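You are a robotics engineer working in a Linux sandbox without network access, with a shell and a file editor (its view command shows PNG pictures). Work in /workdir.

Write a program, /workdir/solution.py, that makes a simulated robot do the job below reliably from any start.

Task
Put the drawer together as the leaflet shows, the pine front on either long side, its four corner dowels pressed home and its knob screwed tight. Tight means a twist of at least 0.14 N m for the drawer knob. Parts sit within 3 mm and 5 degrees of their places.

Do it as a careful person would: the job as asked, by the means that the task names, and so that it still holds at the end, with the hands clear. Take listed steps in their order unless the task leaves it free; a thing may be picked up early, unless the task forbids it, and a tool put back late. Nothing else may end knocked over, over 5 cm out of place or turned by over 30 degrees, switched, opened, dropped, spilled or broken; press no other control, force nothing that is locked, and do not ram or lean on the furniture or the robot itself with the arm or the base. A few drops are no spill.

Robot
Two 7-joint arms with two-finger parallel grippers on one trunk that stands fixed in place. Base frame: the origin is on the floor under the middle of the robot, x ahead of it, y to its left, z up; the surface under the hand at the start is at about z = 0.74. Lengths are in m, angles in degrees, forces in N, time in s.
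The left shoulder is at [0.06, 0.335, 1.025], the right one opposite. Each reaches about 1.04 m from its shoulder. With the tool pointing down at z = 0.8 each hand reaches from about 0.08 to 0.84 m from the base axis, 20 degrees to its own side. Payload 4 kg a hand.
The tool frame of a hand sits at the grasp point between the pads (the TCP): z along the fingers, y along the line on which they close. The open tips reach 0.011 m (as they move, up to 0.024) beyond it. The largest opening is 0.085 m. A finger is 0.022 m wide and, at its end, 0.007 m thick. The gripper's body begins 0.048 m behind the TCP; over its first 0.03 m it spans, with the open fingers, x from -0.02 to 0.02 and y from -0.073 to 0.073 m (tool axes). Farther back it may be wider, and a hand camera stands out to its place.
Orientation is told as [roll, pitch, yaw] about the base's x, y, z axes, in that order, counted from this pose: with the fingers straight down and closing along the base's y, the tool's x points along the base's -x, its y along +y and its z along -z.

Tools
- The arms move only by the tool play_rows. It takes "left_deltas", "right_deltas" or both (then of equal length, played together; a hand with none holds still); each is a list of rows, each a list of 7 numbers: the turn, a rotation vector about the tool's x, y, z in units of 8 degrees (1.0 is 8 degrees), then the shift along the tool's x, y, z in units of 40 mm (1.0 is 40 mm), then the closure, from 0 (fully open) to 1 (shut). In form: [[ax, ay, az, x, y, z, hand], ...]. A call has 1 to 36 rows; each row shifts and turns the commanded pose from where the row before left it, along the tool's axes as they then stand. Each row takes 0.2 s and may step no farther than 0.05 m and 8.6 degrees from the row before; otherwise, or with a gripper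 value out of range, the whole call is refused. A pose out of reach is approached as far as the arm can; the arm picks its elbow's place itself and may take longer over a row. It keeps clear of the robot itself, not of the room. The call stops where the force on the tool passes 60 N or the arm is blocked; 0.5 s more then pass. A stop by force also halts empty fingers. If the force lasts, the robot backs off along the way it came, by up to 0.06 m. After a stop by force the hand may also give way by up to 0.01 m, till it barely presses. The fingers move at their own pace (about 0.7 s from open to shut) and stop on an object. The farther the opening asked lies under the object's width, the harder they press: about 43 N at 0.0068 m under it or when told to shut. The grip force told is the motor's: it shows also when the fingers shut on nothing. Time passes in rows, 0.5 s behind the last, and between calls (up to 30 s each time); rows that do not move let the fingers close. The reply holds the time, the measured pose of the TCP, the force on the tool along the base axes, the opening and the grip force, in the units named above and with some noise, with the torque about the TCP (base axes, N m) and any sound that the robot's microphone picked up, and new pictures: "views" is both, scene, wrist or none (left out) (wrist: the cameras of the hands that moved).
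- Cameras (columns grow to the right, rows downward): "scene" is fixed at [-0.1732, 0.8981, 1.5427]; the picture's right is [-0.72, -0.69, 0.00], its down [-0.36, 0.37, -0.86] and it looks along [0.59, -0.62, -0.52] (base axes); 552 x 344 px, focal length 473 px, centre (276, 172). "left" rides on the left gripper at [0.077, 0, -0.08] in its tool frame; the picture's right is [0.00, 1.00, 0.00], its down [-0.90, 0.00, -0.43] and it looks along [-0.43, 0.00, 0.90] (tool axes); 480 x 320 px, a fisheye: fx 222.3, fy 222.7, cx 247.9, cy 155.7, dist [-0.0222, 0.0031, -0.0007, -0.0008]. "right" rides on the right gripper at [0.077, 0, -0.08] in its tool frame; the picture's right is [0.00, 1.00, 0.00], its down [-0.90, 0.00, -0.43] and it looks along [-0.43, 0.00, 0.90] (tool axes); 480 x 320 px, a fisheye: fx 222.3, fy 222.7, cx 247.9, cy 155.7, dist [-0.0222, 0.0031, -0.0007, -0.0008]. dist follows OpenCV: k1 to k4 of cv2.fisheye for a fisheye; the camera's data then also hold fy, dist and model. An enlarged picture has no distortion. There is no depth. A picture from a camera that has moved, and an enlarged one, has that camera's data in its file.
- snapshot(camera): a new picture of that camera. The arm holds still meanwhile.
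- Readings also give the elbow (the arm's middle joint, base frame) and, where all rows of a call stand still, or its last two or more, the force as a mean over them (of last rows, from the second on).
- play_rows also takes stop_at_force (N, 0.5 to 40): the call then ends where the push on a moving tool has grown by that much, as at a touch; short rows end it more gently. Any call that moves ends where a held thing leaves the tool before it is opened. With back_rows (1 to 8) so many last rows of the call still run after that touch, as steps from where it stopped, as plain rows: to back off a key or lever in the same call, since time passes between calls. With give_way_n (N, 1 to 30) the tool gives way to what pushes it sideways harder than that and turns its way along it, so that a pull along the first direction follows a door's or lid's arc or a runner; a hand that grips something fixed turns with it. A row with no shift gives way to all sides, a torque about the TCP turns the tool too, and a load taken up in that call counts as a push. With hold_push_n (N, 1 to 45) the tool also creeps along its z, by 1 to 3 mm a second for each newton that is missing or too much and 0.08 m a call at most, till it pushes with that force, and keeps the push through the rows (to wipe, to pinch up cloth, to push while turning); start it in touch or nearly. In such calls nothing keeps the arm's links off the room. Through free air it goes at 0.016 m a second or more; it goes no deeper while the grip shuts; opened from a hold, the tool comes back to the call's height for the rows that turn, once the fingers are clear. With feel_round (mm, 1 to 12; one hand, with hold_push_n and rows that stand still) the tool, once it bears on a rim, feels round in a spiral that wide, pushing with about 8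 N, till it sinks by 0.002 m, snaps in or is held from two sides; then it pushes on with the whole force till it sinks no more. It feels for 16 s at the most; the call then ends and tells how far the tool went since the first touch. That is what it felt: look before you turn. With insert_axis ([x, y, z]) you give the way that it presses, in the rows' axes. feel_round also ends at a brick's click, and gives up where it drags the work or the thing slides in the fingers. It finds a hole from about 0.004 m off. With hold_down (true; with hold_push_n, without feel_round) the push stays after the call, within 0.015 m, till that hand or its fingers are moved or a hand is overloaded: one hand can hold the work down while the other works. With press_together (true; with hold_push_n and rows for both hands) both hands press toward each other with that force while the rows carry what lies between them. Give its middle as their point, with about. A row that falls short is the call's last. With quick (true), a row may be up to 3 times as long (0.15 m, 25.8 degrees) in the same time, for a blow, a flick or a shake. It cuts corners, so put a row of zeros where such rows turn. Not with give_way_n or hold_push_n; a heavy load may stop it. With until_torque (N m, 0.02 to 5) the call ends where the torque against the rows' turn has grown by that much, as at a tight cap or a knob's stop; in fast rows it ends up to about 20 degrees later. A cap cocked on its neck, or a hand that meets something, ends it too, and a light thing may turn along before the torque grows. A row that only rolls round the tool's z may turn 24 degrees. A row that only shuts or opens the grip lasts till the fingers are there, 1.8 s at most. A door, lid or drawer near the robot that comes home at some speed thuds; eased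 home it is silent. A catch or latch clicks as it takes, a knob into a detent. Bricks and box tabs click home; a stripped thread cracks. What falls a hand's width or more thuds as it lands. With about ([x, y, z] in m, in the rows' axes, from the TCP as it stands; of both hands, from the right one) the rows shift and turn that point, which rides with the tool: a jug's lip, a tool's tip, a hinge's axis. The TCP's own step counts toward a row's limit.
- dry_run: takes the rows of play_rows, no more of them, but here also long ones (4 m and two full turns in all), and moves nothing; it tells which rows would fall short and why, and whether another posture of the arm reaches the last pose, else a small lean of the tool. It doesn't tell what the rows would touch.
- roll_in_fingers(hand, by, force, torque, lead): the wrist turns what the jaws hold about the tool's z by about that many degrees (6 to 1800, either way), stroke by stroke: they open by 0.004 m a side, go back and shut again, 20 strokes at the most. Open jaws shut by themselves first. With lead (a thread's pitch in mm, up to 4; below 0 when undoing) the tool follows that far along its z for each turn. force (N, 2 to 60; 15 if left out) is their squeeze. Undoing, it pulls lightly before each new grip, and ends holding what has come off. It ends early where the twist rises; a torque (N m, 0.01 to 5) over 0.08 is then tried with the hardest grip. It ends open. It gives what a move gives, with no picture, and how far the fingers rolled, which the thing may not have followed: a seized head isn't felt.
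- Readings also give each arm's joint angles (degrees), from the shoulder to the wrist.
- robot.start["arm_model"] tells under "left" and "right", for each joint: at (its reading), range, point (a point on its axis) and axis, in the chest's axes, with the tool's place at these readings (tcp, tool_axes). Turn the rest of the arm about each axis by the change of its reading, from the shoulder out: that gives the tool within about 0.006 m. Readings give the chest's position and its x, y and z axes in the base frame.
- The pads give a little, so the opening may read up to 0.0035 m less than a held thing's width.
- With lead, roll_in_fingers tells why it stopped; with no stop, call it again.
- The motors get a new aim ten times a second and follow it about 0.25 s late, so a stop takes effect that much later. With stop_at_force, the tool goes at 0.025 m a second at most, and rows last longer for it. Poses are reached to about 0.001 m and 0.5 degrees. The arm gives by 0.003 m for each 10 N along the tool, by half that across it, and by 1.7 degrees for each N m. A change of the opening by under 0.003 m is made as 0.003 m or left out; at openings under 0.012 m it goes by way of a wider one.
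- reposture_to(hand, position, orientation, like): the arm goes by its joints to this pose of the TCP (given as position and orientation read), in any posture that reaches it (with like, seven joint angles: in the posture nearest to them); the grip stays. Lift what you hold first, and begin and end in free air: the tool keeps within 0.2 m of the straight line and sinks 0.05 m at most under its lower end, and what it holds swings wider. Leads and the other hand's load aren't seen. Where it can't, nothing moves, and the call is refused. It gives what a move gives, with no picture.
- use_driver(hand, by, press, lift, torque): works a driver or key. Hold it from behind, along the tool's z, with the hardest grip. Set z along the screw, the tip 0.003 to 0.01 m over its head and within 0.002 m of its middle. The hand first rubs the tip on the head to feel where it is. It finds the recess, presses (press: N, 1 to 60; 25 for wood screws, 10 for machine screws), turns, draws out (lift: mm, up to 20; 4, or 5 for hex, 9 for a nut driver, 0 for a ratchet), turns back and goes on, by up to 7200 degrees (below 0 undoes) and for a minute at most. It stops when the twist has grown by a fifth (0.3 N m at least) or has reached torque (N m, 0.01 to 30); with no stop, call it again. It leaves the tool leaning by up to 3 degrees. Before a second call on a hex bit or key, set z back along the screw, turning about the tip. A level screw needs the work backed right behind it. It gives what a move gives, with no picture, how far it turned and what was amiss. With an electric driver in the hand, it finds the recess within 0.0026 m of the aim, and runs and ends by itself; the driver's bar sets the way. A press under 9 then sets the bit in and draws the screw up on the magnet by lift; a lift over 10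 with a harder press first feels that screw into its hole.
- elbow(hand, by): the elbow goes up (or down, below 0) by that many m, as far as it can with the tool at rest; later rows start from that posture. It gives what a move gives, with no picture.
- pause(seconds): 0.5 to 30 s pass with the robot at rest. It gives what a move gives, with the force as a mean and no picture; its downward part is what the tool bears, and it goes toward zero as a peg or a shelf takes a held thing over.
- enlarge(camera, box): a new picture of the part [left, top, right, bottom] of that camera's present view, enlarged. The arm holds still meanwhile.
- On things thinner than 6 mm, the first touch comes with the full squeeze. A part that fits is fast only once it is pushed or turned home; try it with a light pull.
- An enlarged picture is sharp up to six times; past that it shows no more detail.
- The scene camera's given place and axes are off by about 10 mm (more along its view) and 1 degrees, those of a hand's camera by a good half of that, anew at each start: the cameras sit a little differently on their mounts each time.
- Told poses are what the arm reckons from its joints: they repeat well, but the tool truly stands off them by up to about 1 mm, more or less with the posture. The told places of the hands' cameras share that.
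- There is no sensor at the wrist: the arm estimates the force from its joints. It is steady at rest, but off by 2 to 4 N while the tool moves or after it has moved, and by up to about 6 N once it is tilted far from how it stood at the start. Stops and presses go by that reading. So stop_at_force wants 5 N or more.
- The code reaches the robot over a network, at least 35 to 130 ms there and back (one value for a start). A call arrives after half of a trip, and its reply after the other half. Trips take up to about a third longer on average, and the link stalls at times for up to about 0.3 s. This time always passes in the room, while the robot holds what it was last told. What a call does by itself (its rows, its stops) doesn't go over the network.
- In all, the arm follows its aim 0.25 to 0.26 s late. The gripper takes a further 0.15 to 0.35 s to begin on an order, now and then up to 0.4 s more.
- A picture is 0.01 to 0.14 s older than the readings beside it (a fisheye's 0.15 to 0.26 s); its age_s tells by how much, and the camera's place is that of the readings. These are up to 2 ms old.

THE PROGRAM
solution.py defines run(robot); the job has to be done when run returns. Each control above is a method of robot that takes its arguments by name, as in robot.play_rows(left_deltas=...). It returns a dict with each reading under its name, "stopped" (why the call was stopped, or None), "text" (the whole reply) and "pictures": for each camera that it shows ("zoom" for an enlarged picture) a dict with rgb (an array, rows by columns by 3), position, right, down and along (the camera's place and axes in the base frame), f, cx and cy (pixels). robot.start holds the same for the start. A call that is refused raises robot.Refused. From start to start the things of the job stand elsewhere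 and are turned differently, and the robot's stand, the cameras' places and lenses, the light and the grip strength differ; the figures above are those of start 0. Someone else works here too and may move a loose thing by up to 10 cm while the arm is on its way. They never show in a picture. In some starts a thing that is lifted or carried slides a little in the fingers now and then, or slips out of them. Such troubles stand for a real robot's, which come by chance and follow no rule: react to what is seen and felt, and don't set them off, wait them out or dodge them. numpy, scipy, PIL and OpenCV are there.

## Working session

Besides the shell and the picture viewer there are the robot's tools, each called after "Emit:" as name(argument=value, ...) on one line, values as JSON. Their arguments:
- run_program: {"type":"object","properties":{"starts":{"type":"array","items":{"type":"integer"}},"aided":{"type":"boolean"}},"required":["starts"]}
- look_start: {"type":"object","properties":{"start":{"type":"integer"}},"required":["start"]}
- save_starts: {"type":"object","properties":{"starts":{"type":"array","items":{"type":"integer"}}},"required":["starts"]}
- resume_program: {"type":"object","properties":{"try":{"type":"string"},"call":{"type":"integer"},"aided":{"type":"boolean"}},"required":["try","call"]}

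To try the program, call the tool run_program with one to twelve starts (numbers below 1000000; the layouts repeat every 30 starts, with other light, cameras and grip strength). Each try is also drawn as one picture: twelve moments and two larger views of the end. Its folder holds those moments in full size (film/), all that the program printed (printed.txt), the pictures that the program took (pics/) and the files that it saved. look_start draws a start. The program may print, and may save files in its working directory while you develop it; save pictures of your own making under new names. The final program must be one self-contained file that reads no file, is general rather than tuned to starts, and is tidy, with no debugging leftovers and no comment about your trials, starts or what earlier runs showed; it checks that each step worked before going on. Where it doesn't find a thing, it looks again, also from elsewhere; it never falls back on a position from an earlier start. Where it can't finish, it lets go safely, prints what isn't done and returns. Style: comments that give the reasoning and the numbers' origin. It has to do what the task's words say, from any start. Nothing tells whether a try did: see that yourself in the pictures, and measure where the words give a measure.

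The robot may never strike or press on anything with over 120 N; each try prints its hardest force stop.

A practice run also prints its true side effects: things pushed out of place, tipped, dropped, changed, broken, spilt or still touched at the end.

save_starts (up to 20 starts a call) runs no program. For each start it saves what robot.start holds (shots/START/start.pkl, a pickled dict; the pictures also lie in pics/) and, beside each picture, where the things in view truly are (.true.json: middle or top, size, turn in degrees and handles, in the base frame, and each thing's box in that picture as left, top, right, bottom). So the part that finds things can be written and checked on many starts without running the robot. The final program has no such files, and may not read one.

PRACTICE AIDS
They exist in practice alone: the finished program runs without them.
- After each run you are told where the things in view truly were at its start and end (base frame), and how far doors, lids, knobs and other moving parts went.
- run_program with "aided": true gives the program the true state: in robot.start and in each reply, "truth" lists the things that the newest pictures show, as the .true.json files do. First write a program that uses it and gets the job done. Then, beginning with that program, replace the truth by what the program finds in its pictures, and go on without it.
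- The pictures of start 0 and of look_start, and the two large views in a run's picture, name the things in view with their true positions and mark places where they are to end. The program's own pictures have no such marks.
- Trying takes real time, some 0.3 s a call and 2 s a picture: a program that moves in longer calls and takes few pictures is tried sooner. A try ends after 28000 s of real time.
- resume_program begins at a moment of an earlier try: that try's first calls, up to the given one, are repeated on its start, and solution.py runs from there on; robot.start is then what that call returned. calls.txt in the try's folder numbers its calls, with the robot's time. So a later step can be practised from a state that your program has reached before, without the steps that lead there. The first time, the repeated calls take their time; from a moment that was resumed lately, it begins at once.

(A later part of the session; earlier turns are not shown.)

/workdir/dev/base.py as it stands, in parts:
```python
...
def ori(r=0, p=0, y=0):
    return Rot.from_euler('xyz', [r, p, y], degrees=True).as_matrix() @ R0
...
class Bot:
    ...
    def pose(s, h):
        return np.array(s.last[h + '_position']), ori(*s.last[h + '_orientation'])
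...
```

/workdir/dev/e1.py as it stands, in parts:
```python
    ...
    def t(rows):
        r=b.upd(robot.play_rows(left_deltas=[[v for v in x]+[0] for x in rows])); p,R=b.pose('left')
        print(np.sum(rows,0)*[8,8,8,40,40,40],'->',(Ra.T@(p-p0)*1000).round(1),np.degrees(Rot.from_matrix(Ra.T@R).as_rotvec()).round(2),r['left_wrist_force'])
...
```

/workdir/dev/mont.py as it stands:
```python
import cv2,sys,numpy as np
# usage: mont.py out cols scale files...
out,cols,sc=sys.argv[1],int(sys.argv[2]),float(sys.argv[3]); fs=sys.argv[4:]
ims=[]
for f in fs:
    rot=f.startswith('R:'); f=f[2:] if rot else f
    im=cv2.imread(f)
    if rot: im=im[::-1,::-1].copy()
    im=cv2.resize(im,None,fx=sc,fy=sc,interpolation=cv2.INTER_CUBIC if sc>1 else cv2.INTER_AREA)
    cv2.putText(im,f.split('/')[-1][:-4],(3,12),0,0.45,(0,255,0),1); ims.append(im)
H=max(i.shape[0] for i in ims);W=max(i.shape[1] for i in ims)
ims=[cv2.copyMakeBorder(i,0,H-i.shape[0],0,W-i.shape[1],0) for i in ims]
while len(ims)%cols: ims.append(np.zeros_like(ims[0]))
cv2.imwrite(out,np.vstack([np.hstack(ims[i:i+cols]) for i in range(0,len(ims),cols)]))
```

```bash
cd /workdir && cat > dev/vis0.py <<'E'
exec(open('/workdir/dev/base.py').read())
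np.set_printoptions(precision=4,suppress=True,linewidth=200)
def T(p=(0,0,0),R=None):
    M=np.eye(4); M[:3,3]=p
    if R is not None: M[:3,:3]=R
    return M
def twist(v): return T(v[:3],Rot.from_rotvec(v[3:6]).as_matrix())
def ap(M,P): return np.asarray(P,float)@M[:3,:3].T+M[:3,3]
inv=np.linalg.inv
class V:
    def __init__(s,f):
        s.pic=p=pickle.load(open(f,'rb')); s.name=f
        U,_,W=np.linalg.svd(np.c_[p['right'],p['down'],p['along']]); s.cam=T(p['position'],U@W)
        s.img=p['rgb'].astype(np.float32); s.hand=p['cam']
        s.tool=T(p['rd'][s.hand+'_position'],ori(*p['rd'][s.hand+'_orientation']))
    def px(s,P):
        p=s.pic; x,y,z=P[...,0],P[...,1],P[...,2]
        if p.get('model')=='fisheye':
            r=np.hypot(x,y)+1e-12; th=np.arctan2(r,z); k=p['dist']
            d=th*(1+k[0]*th**2+k[1]*th**4+k[2]*th**6+k[3]*th**8)
            return np.stack([p['cx']+p['f']*d*x/r,p['cy']+p['fy']*d*y/r],-1)
        return np.stack([p['cx']+p['f']*x/z,p['cy']+p['f']*y/z],-1)
    def rect(s,cam,o,ex,ey,w,h,res):
        j,i=np.meshgrid(np.arange(int(w/res))+.5,np.arange(int(h/res))+.5)
        P=np.array(o)+j[...,None]*res*np.array(ex)+i[...,None]*res*np.array(ey)
        u=s.px(ap(inv(cam),P)).astype(np.float32)-0.5
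        return cv2.remap(s.pic['rgb'],u[...,0],u[...,1],cv2.INTER_CUBIC)
def pieces(segs,L=0.008):
    out=[]
    for a,b in segs:
        a=np.array(a,float);b=np.array(b,float);n=max(1,int(round(np.linalg.norm(b-a)/L)))
        for i in range(n): out.append([a+(b-a)*(i+.1)/n,a+(b-a)*(i+.9)/n])
    return np.array(out)
def measure(v,U,W):
    m=U.mean(1); t=U[:,1]-U[:,0]; n=np.c_[-t[:,1],t[:,0]]/np.linalg.norm(t,axis=1)[:,None]
    o=np.arange(-W-2,W+2.01,0.5); s=np.linspace(-.5,.5,9)
    G=(m[:,None,None]+s[None,:,None,None]*t[:,None,None]+o[None,None,:,None]*n[:,None,None]-0.5).astype(np.float32)
    S=cv2.remap(v.img,G[...,0].reshape(len(m),-1),G[...,1].reshape(len(m),-1),cv2.INTER_LINEAR).reshape(len(m),9,-1,3).mean(1)
    from scipy.ndimage import gaussian_filter1d as gf
    g=np.linalg.norm(gf(S,1.5,axis=1,order=1,mode='nearest'),axis=2)
    k=np.clip(g.argmax(1),1,len(o)-2); i=np.arange(len(m))
    d=o[k]+0.25*(g[i,k-1]-g[i,k+1])/(g[i,k-1]-2*g[i,k]+g[i,k+1]-1e-9)
    H,Wd=v.img.shape[:2]
    ok=(m>3).all(1)&(m[:,0]<Wd-3)&(m[:,1]<H-3)&(abs(d)<W)&(g[i,k]>1.5)
    return m,n,d,ok
def fit(views,camP,x,sig,Ws=(25,12,6,3,2,2)):
    x=np.array(x,float); x0=x.copy()
    for W in Ws:
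        ms=[measure(v,v.px(camP(x,i)),W) for i,v in enumerate(views)]
        def res(x): return np.concatenate([(((v.px(camP(x,i)).mean(1)-m)*n).sum(1)-d)[ok] for (i,v),(m,n,d,ok) in zip(enumerate(views),ms)])
        for it in range(5):
            r=res(x); J=np.stack([(res(x+1e-6*e)-r)/1e-6 for e in np.eye(len(x))],1)
            w=1/(1+(r/(W/5))**2)/0.5**2
            A=J.T@(J*w[:,None])+np.diag(1/np.array(sig)**2)
            x=x-np.linalg.solve(A,J.T@(w*r)+(x-x0)/np.array(sig)**2)
    return x,res(x),np.sqrt(np.diag(inv(A)))
E
cat > dev/t2.py <<'E'
exec(open('/workdir/dev/vis0.py').read())
c=np.array([[-.07,-.115,0],[.07,-.115,0],[.07,.115,0],[-.07,.115,0]])
P=pieces([(c[i],c[(i+1)%4]) for i in range(4)])
cal={}
for h,fs in (('right',[f'runs/006_start1/r{i}_0.pkl' for i in range(5)]),('left',[f'runs/007_start1/l{i}_0.pkl' for i in (2,3,4,5)]+['runs/006_start1/l0_0.pkl','runs/006_start1/l1_0.pkl'])):
    vs=[V(f) for f in fs]
    def camP(x,i): return ap(inv(vs[i].cam@twist(x[:6]))@T([.615,.06,.764])@twist(x[6:12]),P*[1+x[12],1+x[13],1])
    x,r,sd=fit(vs,camP,np.zeros(14),[.005]*3+[.01]*3+[.005]*3+[.003]*3+[.003,.003])
    print(h,x[:3]*1e3,np.degrees(x[3:6]),'\n',x[6:9]*1e3,np.degrees(x[9:12]),x[12:],'rms',np.median(abs(r)),len(r),'\n sd',sd*1e3)
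    cal[h]=x[:6]
    for i,v in enumerate(vs):
        def cp(y,_): return ap(inv(v.cam@twist(x[:6]))@T([.615,.06,.764])@twist(y),P)
        y,r,sd=fit([v],cp,x[6:12],[.005]*3+[.0001]*2+[.003],(3,2,2))
        print('   ',y[:3]*1e3,np.degrees(y[3:]),np.median(abs(r)),'tcp-cam',((v.cam@inv(T([.077,0,-.0795],Rot.from_euler('zyx',[90,-25.5,0],degrees=True).as_matrix())))[:3,3]-v.tool[:3,3])*1e3)
pickle.dump(cal,open('dev/cal1.pkl','wb'))
E
python3 dev/t2.py
```

```text
right [ 1.1635 -1.8236  8.6695] [0.2418 0.2976 0.0231] 
 [ 0.7186 -1.1488  1.309 ] [0.0495 0.0916 0.0338] [-0.0018 -0.0016] rms 0.08497974701418809 458 
 sd [0.2315 1.401  2.9117 0.5996 0.885  1.646  0.0282 0.0449 3.2588 0.6819 0.8607 1.6911 1.1849 1.2049]
    [ 0.9681 -1.1262  0.8914] [0.0494 0.0914 0.0278] 0.04311301349928402 tcp-cam [ 0.5843 -0.7528 -0.2152]
    [ 0.8672 -1.025   0.8906] [0.0494 0.0914 0.0168] 0.05288102807143663 tcp-cam [ 0.6559 -0.7528 -0.1426]
    [ 0.6542 -1.2906  0.9373] [0.0491 0.0916 0.0469] 0.05600990586573969 tcp-cam [ 0.4094 -1.0368 -0.0595]
    [ 0.6194 -1.0911  0.9519] [0.0493 0.0915 0.0398] 0.06108434251308879 tcp-cam [ 0.5943 -0.8476  0.0101]
    [ 0.6914 -1.1446  0.919 ] [0.0494 0.0916 0.0353] 0.050597260203085 tcp-cam [ 0.324  -0.9967 -0.0954]
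left [-4.1697  3.2428  0.5105] [-0.1323  0.5621 -0.802 ] 
 [-1.6498  1.5907  0.1074] [-0.0312  0.075   0.3835] [-0.0002 -0.0009] rms 0.14413200690054515 543 
 sd [0.2559 0.1701 0.283  0.656  0.916  1.2632 0.0292 0.0426 0.3438 0.7391 0.882  1.3028 1.192  1.2058]
    [-1.703   1.5473 -0.1774] [-0.0314  0.0751  0.3887] 0.08298621741477116 tcp-cam [-0.7603  0.7796  0.223 ]
    [-1.607   1.5278 -0.2925] [-0.0312  0.0754  0.3794] 0.13515462797328934 tcp-cam [-0.8175  0.9264  0.1256]
    [-1.9104  1.6777 -0.1742] [-0.0308  0.075   0.3684] 0.091482789888237 tcp-cam [-0.9022  1.3348  0.013 ]
    [-1.6639  1.6843 -0.0479] [-0.0311  0.0752  0.3958] 0.13243726876597406 tcp-cam [-0.9056  1.2305  0.3192]
    [-1.6754  1.5575  0.1266] [-0.0311  0.0746  0.3838] 0.07211554498920669 tcp-cam [-1.0082  1.1651  0.3955]
    [-1.4996  1.5246  0.1096] [-0.0312  0.0747  0.3985] 0.10637245854419745 tcp-cam [-0.6048  1.2781  0.1989]
```

```bash
cd /workdir && cat > dev/t3.py <<'E'
exec(open('/workdir/dev/vis0.py').read())
cal=pickle.load(open('dev/cal1.pkl','rb'))
off={'right':T([.00072,-.00115,.0009]),'left':T([.615,.06,0])@twist([-.00165,.0016,0,0,0,np.radians(.38)])@T([-.615,-.06,0])}
def R(f,o,ex,ey,w,h,res=0.0002,lab=''):
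    v=V(f); cam=inv(off[v.hand])@v.cam@twist(cal[v.hand])
    im=v.rect(cam,o,ex,ey,w,h,res)[:,:,::-1].copy()
    im=(255*(im/255.)**0.7).astype(np.uint8)
    for k in range(0,int(w*1000)+1,5):
        cv2.line(im,(int(k/1000/res),0),(int(k/1000/res),8 if k%10==0 else 4),(0,255,0),1)
        if k%20==0: cv2.putText(im,str(k),(int(k/1000/res)+2,20),0,.4,(0,255,0))
    for k in range(0,int(h*1000)+1,5):
        cv2.line(im,(0,int(k/1000/res)),(8 if k%10==0 else 4,int(k/1000/res)),(0,255,0),1)
    cv2.putText(im,lab,(20,im.shape[0]-5),0,.45,(0,255,255))
    return cv2.copyMakeBorder(im,0,2,0,1300-im.shape[1],0)
if __name__=='__main__':
  ims=[R('runs/006_start1/rb1_0.pkl',[.55,-.19,.806],[1,0,0],[0,1,0],.24,.02,lab='back top x from -120'),
  R('runs/006_start1/rb0_0.pkl',[.55,-.19,.806],[1,0,0],[0,1,0],.24,.02,lab='back top'),
  R('runs/006_start1/rb0_0.pkl',[.55,-.28,.779],[1,0,0],[0,1,0],.24,.06,lab='front face'),
  R('runs/006_start1/rb2_0.pkl',[.55,-.097,.81],[1,0,0],[0,0,-1],.24,.06,lab='long divider face z from 810'),
  R('runs/007_start1/ls7_0.pkl',[.515,.378,.81],[1,0,0],[0,0,-1],.14,.06,lab='short divider face'),
  R('runs/007_start1/ls8_0.pkl',[.67,.381,.81],[1,0,0],[0,0,-1],.16,.06,lab='side face')]
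  cv2.imwrite('pics/m.png',np.vstack(ims))
E
python3 dev/t3.py; d=runs/007_start1; python3 dev/mont.py pics/m2.png 3 1 $d/{ls0_0,ls0_1,ls1_0,ls2_0,ls2_1,ls3_0,ls7_0,ls8_0,lt_0}.png
```

```text
(no output)
```

View /workdir/pics/m.png

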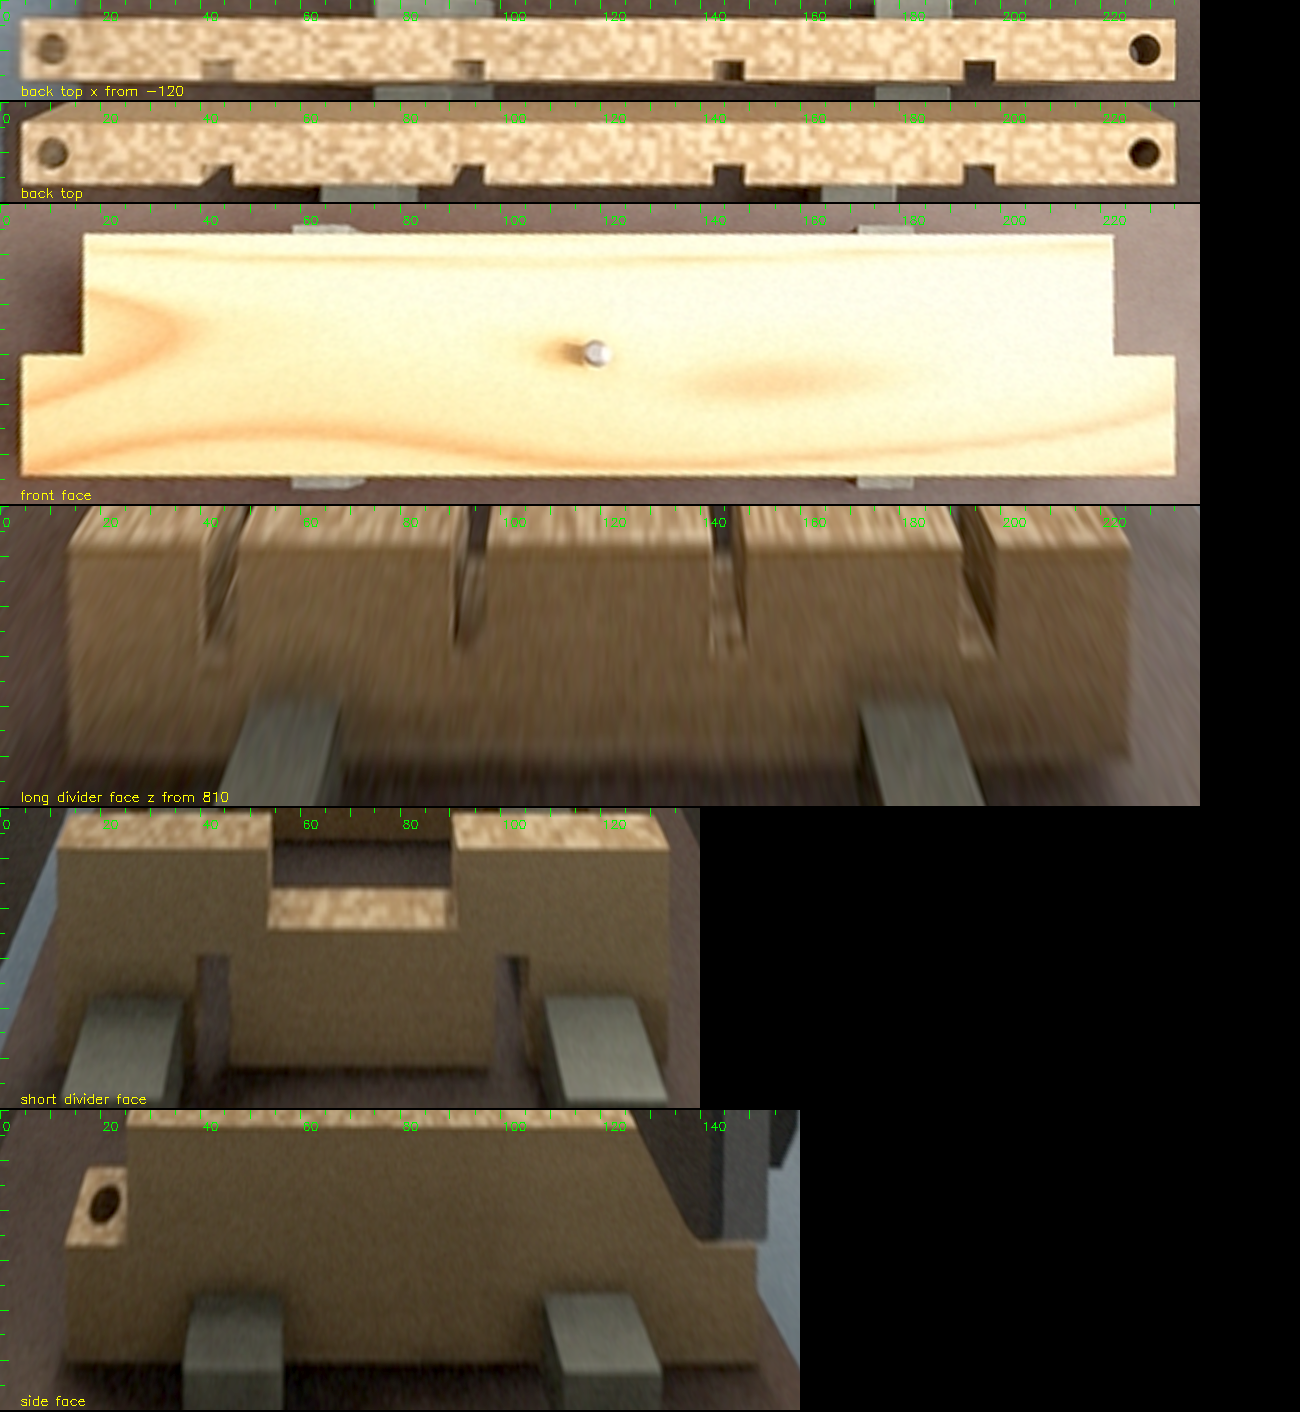

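View /workdir/pics/m2.png

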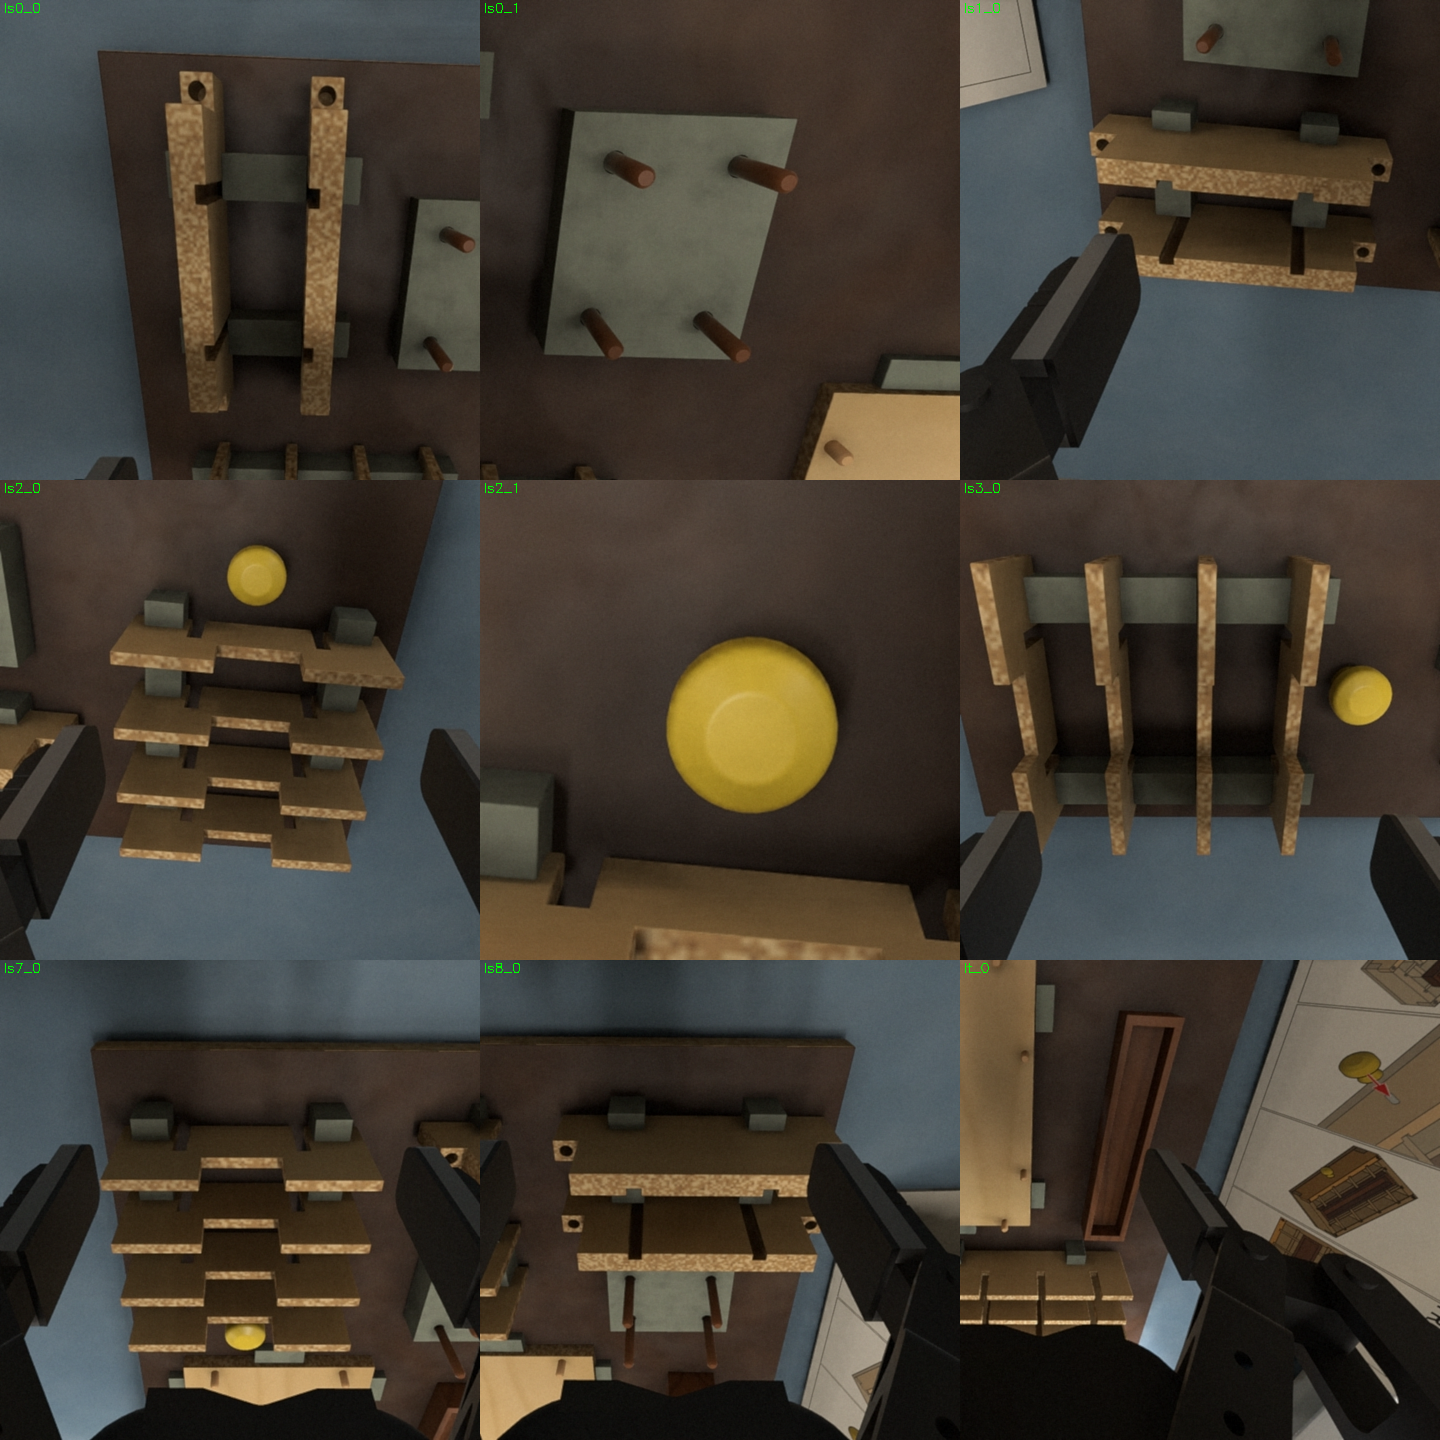

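```bash
cd /workdir && cat > dev/t4.py <<'E'
exec(open('/workdir/dev/t3.py').read().split("if __name__")[0])
def circ(c,r,n=10):
    a=np.linspace(0,2*np.pi,n,endpoint=False); u=np.c_[np.cos(a),np.sin(a),0*a]; t=np.c_[-u[:,1],u[:,0],0*a]
    m=np.array(c)+u*r*0.99
    return np.stack([m-t*r*.25,m+t*r*.25],1)
def seg(a,b,n=1):
    a=np.array(a,float);b=np.array(b,float)
    return np.array([[a+(b-a)*(i+.2)/n,a+(b-a)*(i+.8)/n] for i in range(n)])
def dims(name,fs,pose,model,d0,Ws=(10,6,4,3,2,2)):
    vs=[V(f) for f in fs]; names=list(d0); n=len(vs)
    def camP(x,i):
        v=vs[i]; d=dict(zip(names,np.array(list(d0.values()))+1e3*x[:len(names)]))
        j=x[len(names)+4*i:][:4]
        return ap(inv(inv(off[v.hand])@v.cam@twist(cal[v.hand]))@pose@twist([*j[:3],0,0,j[3]]),np.concatenate(model(**d))/1e3)
    x,r,sd=fit(vs,camP,np.zeros(len(names)+4*n),[.002]*len(names)+[.002,.002,.0005,.01]*n,Ws)
    print(name,{k:f'{d0[k]+x[i]*1e3:.2f}({sd[i]*1e3:.2f})' for i,k in enumerate(names)},'med',np.median(abs(r)).round(2),(x[len(names):].reshape(-1,4)*1e3).round(1).tolist())
    ims=[]
    for i,v in enumerate(vs):
        im=cv2.resize(v.pic['rgb'][:,:,::-1],None,fx=2,fy=2,interpolation=cv2.INTER_CUBIC)
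        for a,b in v.px(camP(x,i)): cv2.line(im,tuple(((a*2-.5)*16).astype(int)),tuple(((b*2-.5)*16).astype(int)),(0,255,0),1,cv2.LINE_AA,4)
        ims.append(im)
    cv2.imwrite(f'pics/d_{name}.png',np.hstack(ims[:2]))
def rect(a,b,z,n=10): return [seg([-a,s*b,z],[a,s*b,z],n) for s in(1,-1)]+[seg([s*a,-b,z],[s*a,b,z],max(1,int(n*b/a))) for s in (1,-1)]
def bottom(px,py,qx,qy,h,r):
    return rect(70,115,0)+[circ([a*px,b*py,h],r) for a in(1,-1) for b in(1,-1)]+[circ([a*qx,b*qy,h],r) for a in(1,-1) for b in(1,-1)]
dims('bottom',[f'runs/006_start1/r{i}_0.pkl' for i in range(5)],T([.615,.06,.764]),bottom,dict(px=64,py=54,qx=44,qy=109,h=10,r=2.2),(8,6,4,3,2,2))
def back(t,g1,g2,gw,gd,hx,r):
    o=[seg([-115,-t/2,0],[115,-t/2,0],20),seg([-20,t/2,0],[20,t/2,0],5),seg([-70,t/2,0],[-32,t/2,0],5),seg([70,t/2,0],[32,t/2,0],5)]+[seg([s*115,-6,0],[s*115,6,0],2) for s in(1,-1)]
    for s in(1,-1):
        o.append(circ([s*hx,0,0],r))
        for g in(g1,g2):
            o+=[seg([s*g+e*gw/2,6,0],[s*g+e*gw/2,6-gd,0]) for e in(1,-1)]+[seg([s*g-3,6-gd,0],[s*g+3,6-gd,0])]
    return o
dims('back',[f'runs/006_start1/rb{i}_0.pkl' for i in (0,1,3)]+['runs/006_start1/rb2_0.pkl'],T([.67,-.18,.806]),back,dict(t=12,g1=26,g2=76,gw=6.8,gd=4,hx=109,r=3.2),(6,4,3,2,2))
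def front(l2,zs,H):
    return [seg([-115,H/2,0],[115,H/2,0],20),seg([-100,-H/2,0],[100,-H/2,0],20)]+sum([[seg([s*115,0,0],[s*115,24,0],3),seg([s*l2,0,0],[s*l2,-24,0],3),seg([s*l2,zs,0],[s*115,zs,0],2)] for s in(1,-1)],[])
dims('front',[f'runs/006_start1/rb{i}_0.pkl' for i in (0,1)],T([.67,-.25,.779]),front,dict(l2=103,zs=0,H=48),(6,4,3,2,2))
def longd(L,t,g1,g2,gw):
    xs=[-L/2,-g2-gw/2,-g2+gw/2,-g1-gw/2,-g1+gw/2,g1-gw/2,g1+gw/2,g2-gw/2,g2+gw/2,L/2]
    return [seg([xs[i],s*t/2,0],[xs[i+1],s*t/2,0],3) for i in range(0,10,2) for s in(1,-1)]+[seg([x,-3,0],[x,3,0]) for x in xs]
dims('long',[f'runs/006_start1/rb{i}_0.pkl' for i in (0,1,2,3)],T([.67,-.138,.802]),longd,dict(L=213,t=6,g1=26,g2=76,gw=7),(6,4,3,2,2))
def short(L,t,nw,nd):
    xs=[-L/2,-nw/2,nw/2,L/2]
    return [seg([xs[i],s*t/2,0],[xs[i+1],s*t/2,0],5) for i in (0,2) for s in(1,-1)]+[seg([x,-3,0],[x,3,0]) for x in xs]+[seg([-15,s*t/2,-nd],[15,s*t/2,-nd],3) for s in(1,-1)]
dims('short',['runs/007_start1/ls3_0.pkl','runs/007_start1/ls2_0.pkl','runs/006_start1/ls3_0.pkl'],T([.585,.261,.802]),short,dict(L=123,t=6,nw=38,nd=16),(12,8,6,4,3,2,2))
def side(l2,t,g,gw,hx,r,zs):
    o=[seg([-58,-t/2,0],[58,-t/2,0],12),seg([-25,t/2,0],[25,t/2,0],5)]
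    for s in(1,-1):
        o+=[seg([s*l2,-6,0],[s*l2,6,0],2),seg([s*70,-6,-zs],[s*70,6,-zs],2),circ([s*hx,0,-zs],r)]+[seg([s*g+e*gw/2,6,0],[s*g+e*gw/2,2,0]) for e in(1,-1)]+[seg([s*60,e*t/2,-zs],[s*70,e*t/2,-zs]) for e in(1,-1)]
    return o
dims('side',['runs/007_start1/ls1_0.pkl','runs/007_start1/ls0_0.pkl','runs/006_start1/ls4_0.pkl'],T([.75,.327,.806]),side,dict(l2=58,t=12,g=30,gw=6.8,hx=64,r=3.2,zs=24),(12,8,6,4,3,2,2))
def tr(L,W,w,e): return rect(W/2,L/2,0,3)+rect(W/2-w,L/2-e,0,3)
dims('trough',['runs/007_start1/lt_0.pkl','runs/006_start1/lt_0.pkl'],T([.757,.038,.773])@twist([0,0,0,0,0,np.radians(-2)]),tr,dict(L=203,W=37,w=6,e=6),(8,6,4,3,2,2))
E
python3 dev/t4.py; python3 dev/mont.py pics/m.png 1 0.75 pics/d_{bottom,trough}.png
```

```text
bottom {'px': '66.19(0.05)', 'py': '50.99(0.06)', 'qx': '46.13(0.05)', 'qy': '111.03(0.07)', 'h': '10.39(0.12)', 'r': '0.00(0.02)'} med 0.14 [[0.2, 0.1, -0.0, 0.4], [0.2, 0.2, -0.1, 0.5], [-0.1, -0.1, -0.1, 1.2], [-0.1, 0.1, 0.2, 1.0], [-0.1, 0.0, 0.1, 0.5]]
back {'t': '12.19(0.06)', 'g1': '25.97(0.09)', 'g2': '75.96(0.09)', 'gw': '6.36(0.12)', 'gd': '3.90(0.09)', 'hx': '108.99(0.08)', 'r': '3.09(0.04)'} med 0.06 [[-0.2, 0.2, 0.3, 0.1], [-0.1, -0.0, 0.4, 0.5], [-0.2, 0.0, 0.3, 0.8], [-0.0, -0.1, 0.3, 1.0]]
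front {'l2': '102.77(0.11)', 'zs': '0.11(0.11)', 'H': '48.17(0.08)'} med 0.03 [[-0.3, 0.2, 0.4, 0.4], [-0.1, -0.0, 0.5, 0.5]]
long {'L': '213.07(0.38)', 't': '5.94(0.06)', 'g1': '25.96(0.10)', 'g2': '76.05(0.14)', 'gw': '6.64(0.12)'} med 0.06 [[-0.1, 0.2, 0.1, 0.1], [-0.0, -0.0, 0.0, 0.6], [0.1, -0.2, -0.0, 1.2], [-0.0, 0.0, -0.0, 0.2]]
short {'L': '123.06(0.28)', 't': '5.94(0.05)', 'nw': '37.87(0.22)', 'nd': '15.96(0.19)'} med 0.07 [[1.9, -0.1, 0.0, 1.5], [1.1, -0.4, -0.3, -1.9], [1.8, -0.2, 0.2, 0.3]]
side {'l2': '57.66(0.09)', 't': '12.09(0.06)', 'g': '30.01(0.08)', 'gw': '6.70(0.14)', 'hx': '63.96(0.08)', 'r': '3.21(0.04)', 'zs': '24.02(0.14)'} med 0.12 [[1.3, -1.4, -0.4, -1.9], [1.9, -1.2, -0.5, -0.2], [1.9, -1.1, -0.0, 0.6]]Traceback (most recent call last):
  File "/workdir/dev/t4.py", line 53, in <module>
    dims('trough',['runs/007_start1/lt_0.pkl','runs/006_start1/lt_0.pkl'],T([.757,.038,.773])@twist([0,0,0,0,0,np.radians(-2)]),tr,dict(L=203,W=37,w=6,e=6),(8,6,4,3,2,2))
    ~~~~^^^^^^^^^^^^^^^^^^^^^^^^^^^^^^^^^^^^^^^^^^^^^^^^^^^^^^^^^^^^^^^^^^^^^^^^^^^^^^^^^^^^^^^^^^^^^^^^^^^^^^^^^^^^^^^^^^^^^^^^^^^^^^^^^^^^^^^^^^^^^^^^^^^^^^^^^^^^^^^^^^
  File "/workdir/dev/t4.py", line 15, in dims
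    x,r,sd=fit(vs,camP,np.zeros(len(names)+4*n),[.002]*len(names)+[.002,.002,.0005,.01]*n,Ws)
           ~~~^^^^^^^^^^^^^^^^^^^^^^^^^^^^^^^^^^^^^^^^^^^^^^^^^^^^^^^^^^^^^^^^^^^^^^^^^^^^^^^
  File "<string>", line 52, in fit
  File "<string>", line 50, in res
ValueError: operands could not be broadcast together with shapes (84,2) (88,2) 
[ WARN:0@0.048] global loadsave.cpp:275 findDecoder imread_('pics/d_trough.png'): can't open/read file: check file path/integrity
Traceback (most recent call last):
  File "/workdir/dev/mont.py", line 9, in <module>
    im=cv2.resize(im,None,fx=sc,fy=sc,interpolation=cv2.INTER_CUBIC if sc>1 else cv2.INTER_AREA)
cv2.error: OpenCV(4.12.0) /io/opencv/modules/imgproc/src/resize.cpp:4208: error: (-215:Assertion failed) !ssize.empty() in function 'resize'
```

View /workdir/pics/m.png

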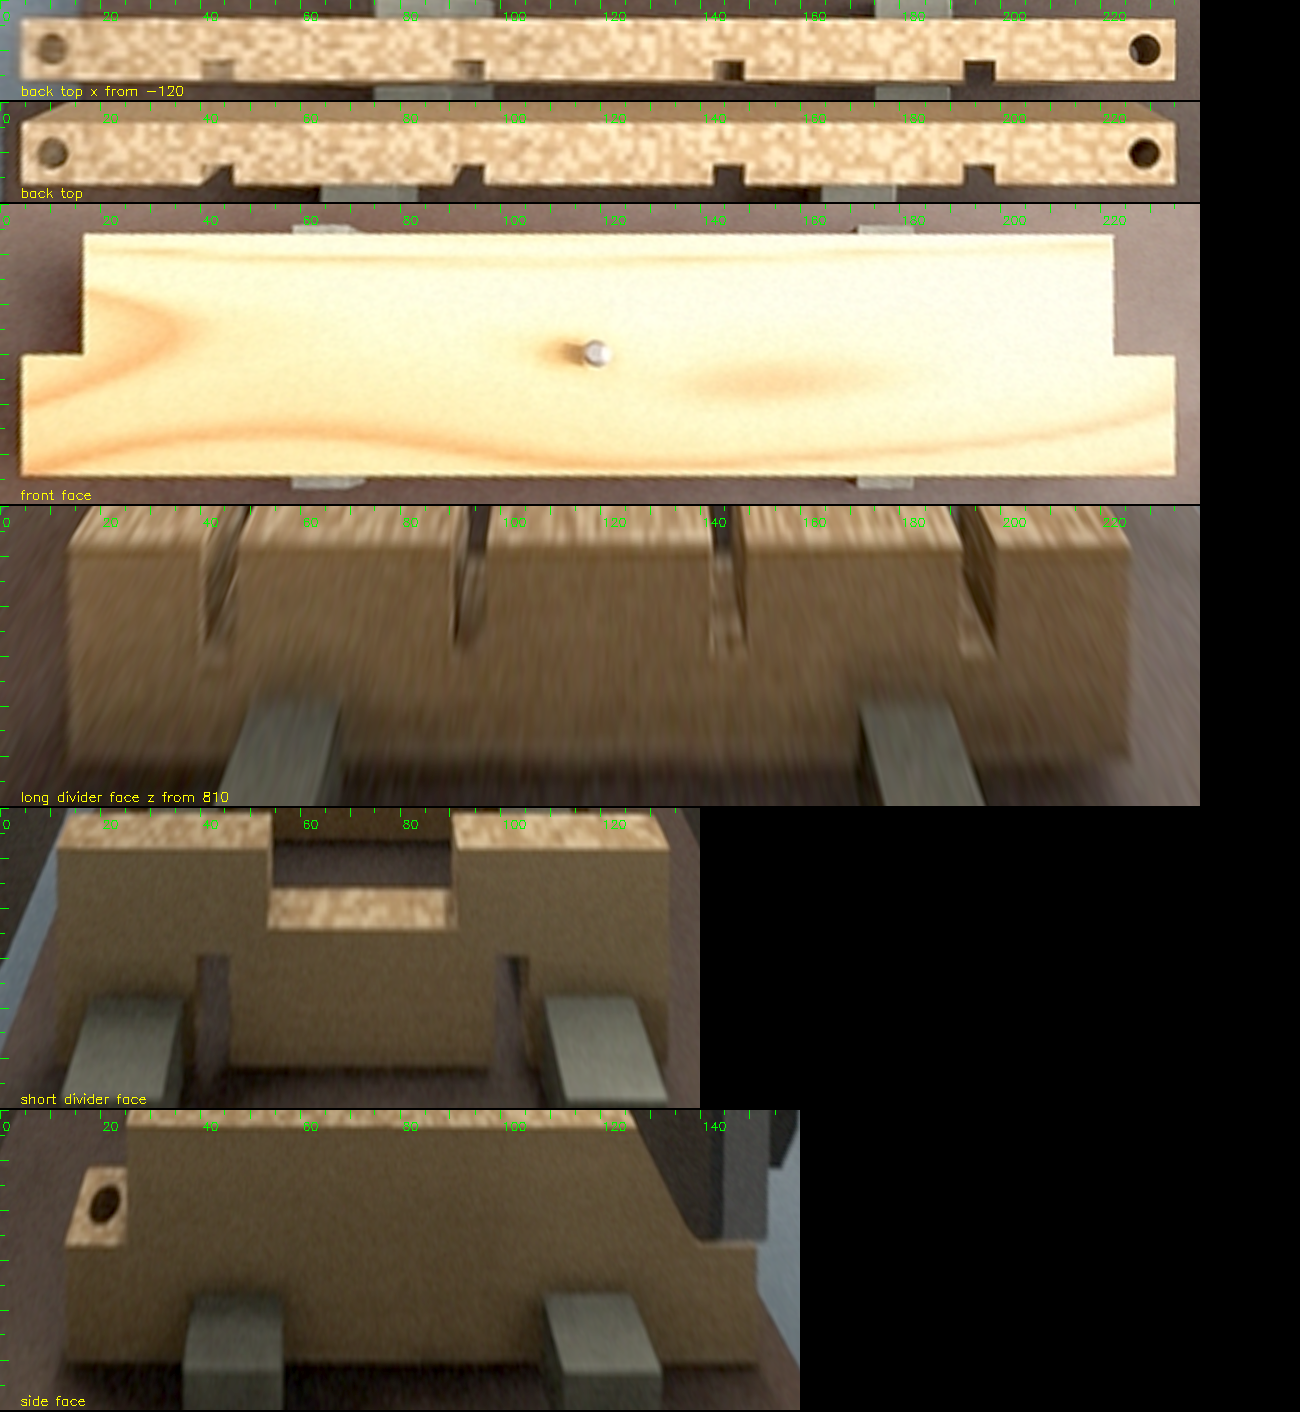

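```bash
cd /workdir && sed -i "s/^def tr(L,W,w,e).*/def tr(L,W,w,e): return sum([[seg([s*a,-b,0],[s*a,b,0],15),seg([-a,s*b,0],[a,s*b,0],3)] for s in(1,-1) for a,b in((W\/2,L\/2),(W\/2-w,L\/2-e))],[])/" dev/t4.py && python3 dev/t4.py | tail -1; cat > dev/t5.py <<'E'
exec(open('/workdir/dev/t3.py').read().split("if __name__")[0])
ims=[R(f'runs/006_start1/r{i}_0.pkl',[.54,.18,.774],[0,-1,0],[1,0,0],.24,.04,lab='z=774; y from +120; x from -75') for i in (1,3)]
ims+=[R(f'runs/006_start1/r{i}_0.pkl',[.65,.18,.774],[0,-1,0],[1,0,0],.24,.04,lab='x from 35') for i in (3,)]
ims+=[R(f'runs/006_start1/r{i}_0.pkl',[.53,.20,.763],[0,-1,0],[1,0,0],.26,.17,.0003,lab='z=763; y from 140, x from -85') for i in (1,)]
cv2.imwrite('pics/m.png',np.vstack(ims))
E
python3 dev/t5.py
```

```text
trough {'L': '202.95(0.45)', 'W': '31.79(0.13)', 'w': '0.02(0.08)', 'e': '6.36(0.18)'} med 0.05 [[-2.2, -0.2, -0.2, -1.2], [-2.2, -0.6, -0.0, -0.6]]
```

View /workdir/pics/m.png

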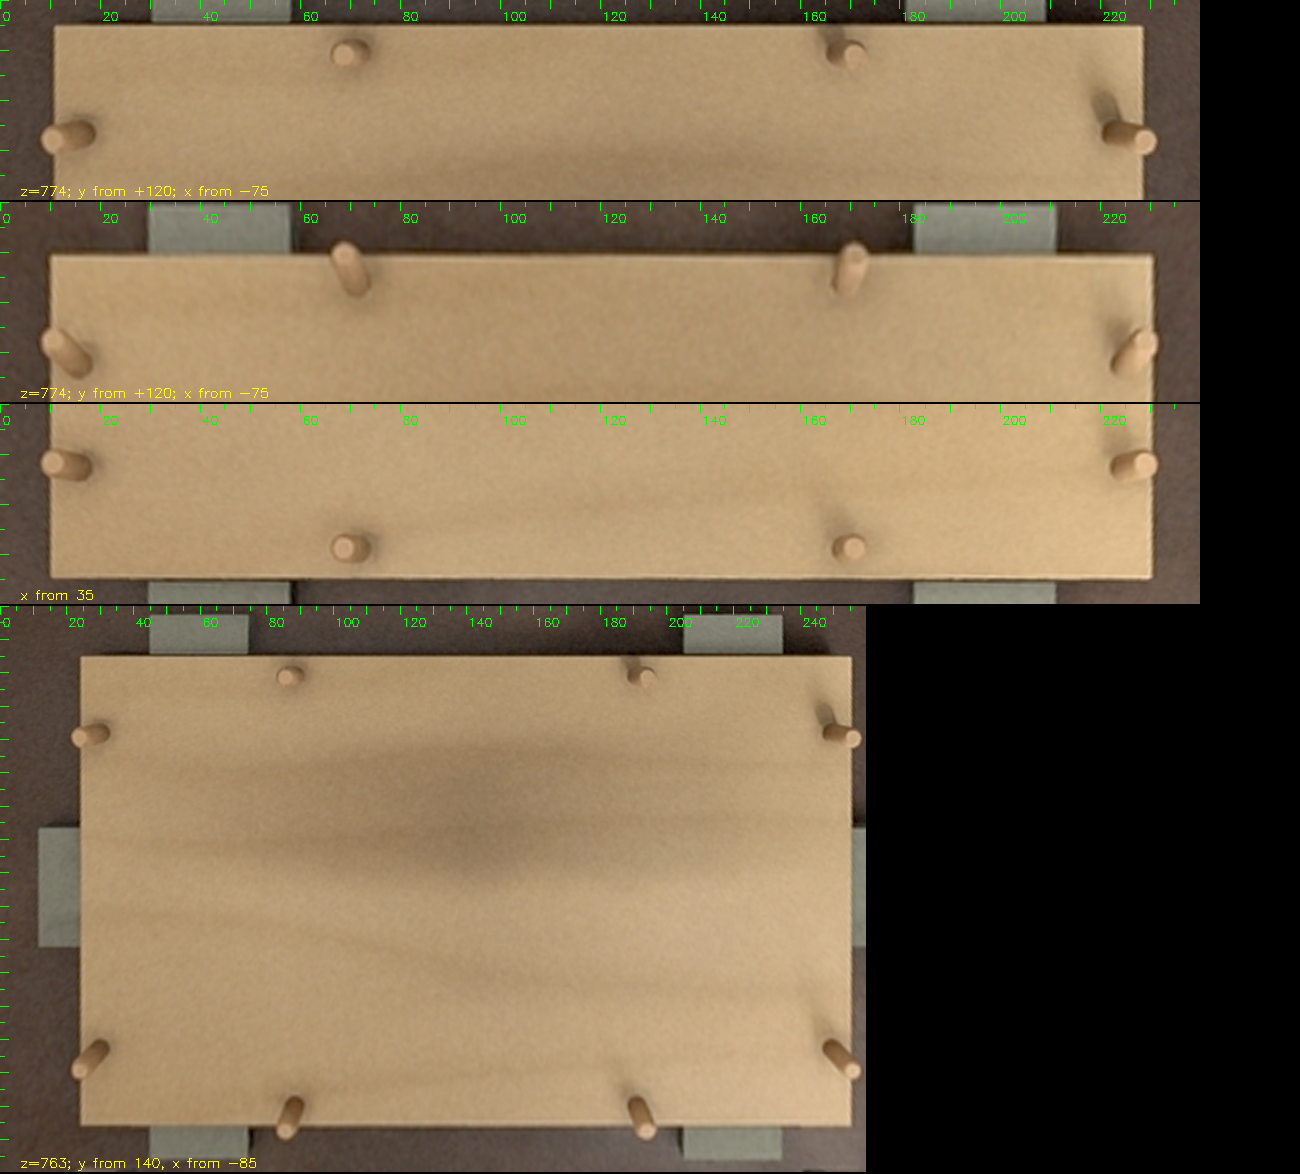

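```bash
cd /workdir && cat > dev/base2.py <<'E'
import numpy as np, cv2, pickle, os, time
from scipy.spatial.transform import Rotation as Rot
np.set_printoptions(precision=2,suppress=True,linewidth=200)
R0 = np.diag([-1.0, 1.0, -1.0])
inv=np.linalg.inv
def ori(r=0, p=0, y=0): return Rot.from_euler('xyz', [r, p, y], degrees=True).as_matrix() @ R0
def T(p=(0,0,0),R=None):
    M=np.eye(4); M[:3,3]=p
    if R is not None: M[:3,:3]=R
    return M
def turn(ax,deg): return T(R=Rot.from_euler(ax,deg,degrees=True).as_matrix())
def ap(M,P): return np.asarray(P,float)@M[:3,:3].T+M[:3,3]
def project(pic, P):
    P = np.atleast_2d(np.asarray(P, float)) - pic['position']
    x, y, z = P @ pic['right'], P @ pic['down'], P @ pic['along']
    if pic.get('model') == 'fisheye':
        r = np.hypot(x, y) + 1e-12; th = np.arctan2(r, z); k = pic['dist']
        d = th * (1 + k[0] * th**2 + k[1] * th**4 + k[2] * th**6 + k[3] * th**8)
        return np.c_[pic['cx'] + pic['f'] * d * x / r, pic['cy'] + pic['fy'] * d * y / r]
    return np.c_[pic['cx'] + pic['f'] * x / z, pic['cy'] + pic['f'] * y / z]
class Arm:
    def __init__(s, robot, name, last):
        s.r=robot; s.h=name; s.last=last; s.aim=s.pose; s.g=max(0,1-s.width/0.085) if last[name+'_grasp_force']<5 else 1.0
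    @property
    def pose(s): return T(s.last[s.h+'_position'],ori(*s.last[s.h+'_orientation']))
    @property
    def width(s): return s.last[s.h+'_width']
    @property
    def force(s): return np.array(s.last[s.h+'_wrist_force'])
    def call(s,fn,**kw):
        rep=getattr(s.r,fn)(**kw); s.last.update(rep); return rep
    def rows(s,poses,step=0.04,deg=8):
        out=[]; A=s.aim
        for B in poses:
            rv=Rot.from_matrix(A[:3,:3].T@B[:3,:3]).as_rotvec(); d=B[:3,3]-A[:3,3]
            n=int(max(1,np.ceil(np.linalg.norm(d)/step-1e-6),np.ceil(np.degrees(np.linalg.norm(rv))/deg-1e-6))); R=A[:3,:3]
            for i in range(n):
                out.append([float(v) for v in [*(np.degrees(rv)/n/8),*(R.T@d/n/0.04),s.g]]); R=R@Rot.from_rotvec(rv/n).as_matrix()
            A=B
        return out
    def go(s,*poses,step=0.04,deg=8,width=None,**kw):
        if width is not None: s.g=float(np.clip(1-width/0.085,0,1))
        rows=s.rows(poses,step,deg)
        for i in range(0,len(rows),36):
            rep=s.call('play_rows',**{s.h+'_deltas':rows[i:i+36]},**kw)
            if rep['stopped']: break
        s.aim=s.pose if rep['stopped'] or 'hold_push_n' in kw or 'give_way_n' in kw else poses[-1]
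        return rep
    def jaws(s,w): return s.go(s.aim,width=w)
    def err(s,G):
        P=s.pose; return np.r_[(P[:3,3]-G[:3,3])*1e3,np.degrees(Rot.from_matrix(P[:3,:3]@G[:3,:3].T).as_rotvec())]
    def log(s,tag,rep=None):
        extra='' if rep is None else ' | '.join(l for l in rep['text'].split('\n') if not l.startswith(('left','right','chest','clock')))
        print(tag,'t',s.last['clock'],'p',s.pose[:3,3]*1e3,s.last[s.h+'_orientation'],'F',s.force,'M',s.last[s.h+'_moment'],'w',round(s.width*1e3,1),'gf',s.last[s.h+'_grasp_force'],extra)
    def pic(s,name,box=None):
        rep=s.call('enlarge',camera=s.h,box=box) if box else s.call('snapshot',camera=s.h)
        pic=rep['pictures']['zoom' if box else s.h]; pic['rd']={k:v for k,v in s.last.items() if k!='pictures'}; pic['cam']=s.h; pic['box']=box
        pickle.dump(pic,open(name+'.pkl','wb')); cv2.imwrite(name+'.png',pic['rgb'][:,:,::-1]); return pic
def scene(robot,name,P,half=40):
    u,v=project(robot.start['pictures']['scene'],P)[0] if 'scene' in robot.start.get('pictures',{}) else project(robot.snapshot(camera='scene')['pictures']['scene'],P)[0]
    pic=robot.enlarge(camera='scene',box=[int(u-half),int(v-half),int(u+half),int(v+half)])['pictures']['zoom']; cv2.imwrite(name+'.png',pic['rgb'][:,:,::-1])
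def up(d): return T([0,0,d])
E
cat > dev/e1.py <<'E'
def run(robot):
    last=dict(robot.start); L=Arm(robot,'left',last); R=Arm(robot,'right',last)
    R.go(T([0.45,-0.35,1.05],ori()))
    L.go(T([0.6,0.3,0.95],ori(0,0,-90)),T([0.6,0.2,0.9],ori(0,0,-180)))
    rng=np.random.default_rng(0)
    for mode in ('plain','fix','spiral','spiralfix'):
        E=[]
        for i in range(6):
            G=T([0.6+rng.uniform(-.05,.07),0.1+rng.uniform(-.1,.1),0.87],ori(0,0,-180))
            L.go(up(.04)@G,G); e=[L.err(G)]
            def spiral(c,r=0.002,n=10): return [T([r*(1-k/n)*np.cos(k*1.6),r*(1-k/n)*np.sin(k*1.6),0])@c for k in range(n+1)]
            if mode.startswith('spiral'):
                L.go(*spiral(G)); e.append(L.err(G))
            if mode.endswith('fix'):
                for k in range(2):
                    L.aim=L.aim@inv(G)@L.pose
                    L.go(*(spiral(G) if mode[0]=='s' else [G,G])); e.append(L.err(G))
            print(mode,*[x[[0,1,2,5]] for x in e]); E.append(e[-1])
        print(mode,'rms',np.sqrt((np.array(E)**2).mean(0)))
    for w in (0.06,0.04,0.03,0.02,0.012,0.0):
        L.jaws(w); L.log(f'w{w}')
E
cat dev/base2.py dev/e1.py > solution.py
```

```text
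(no output)
```

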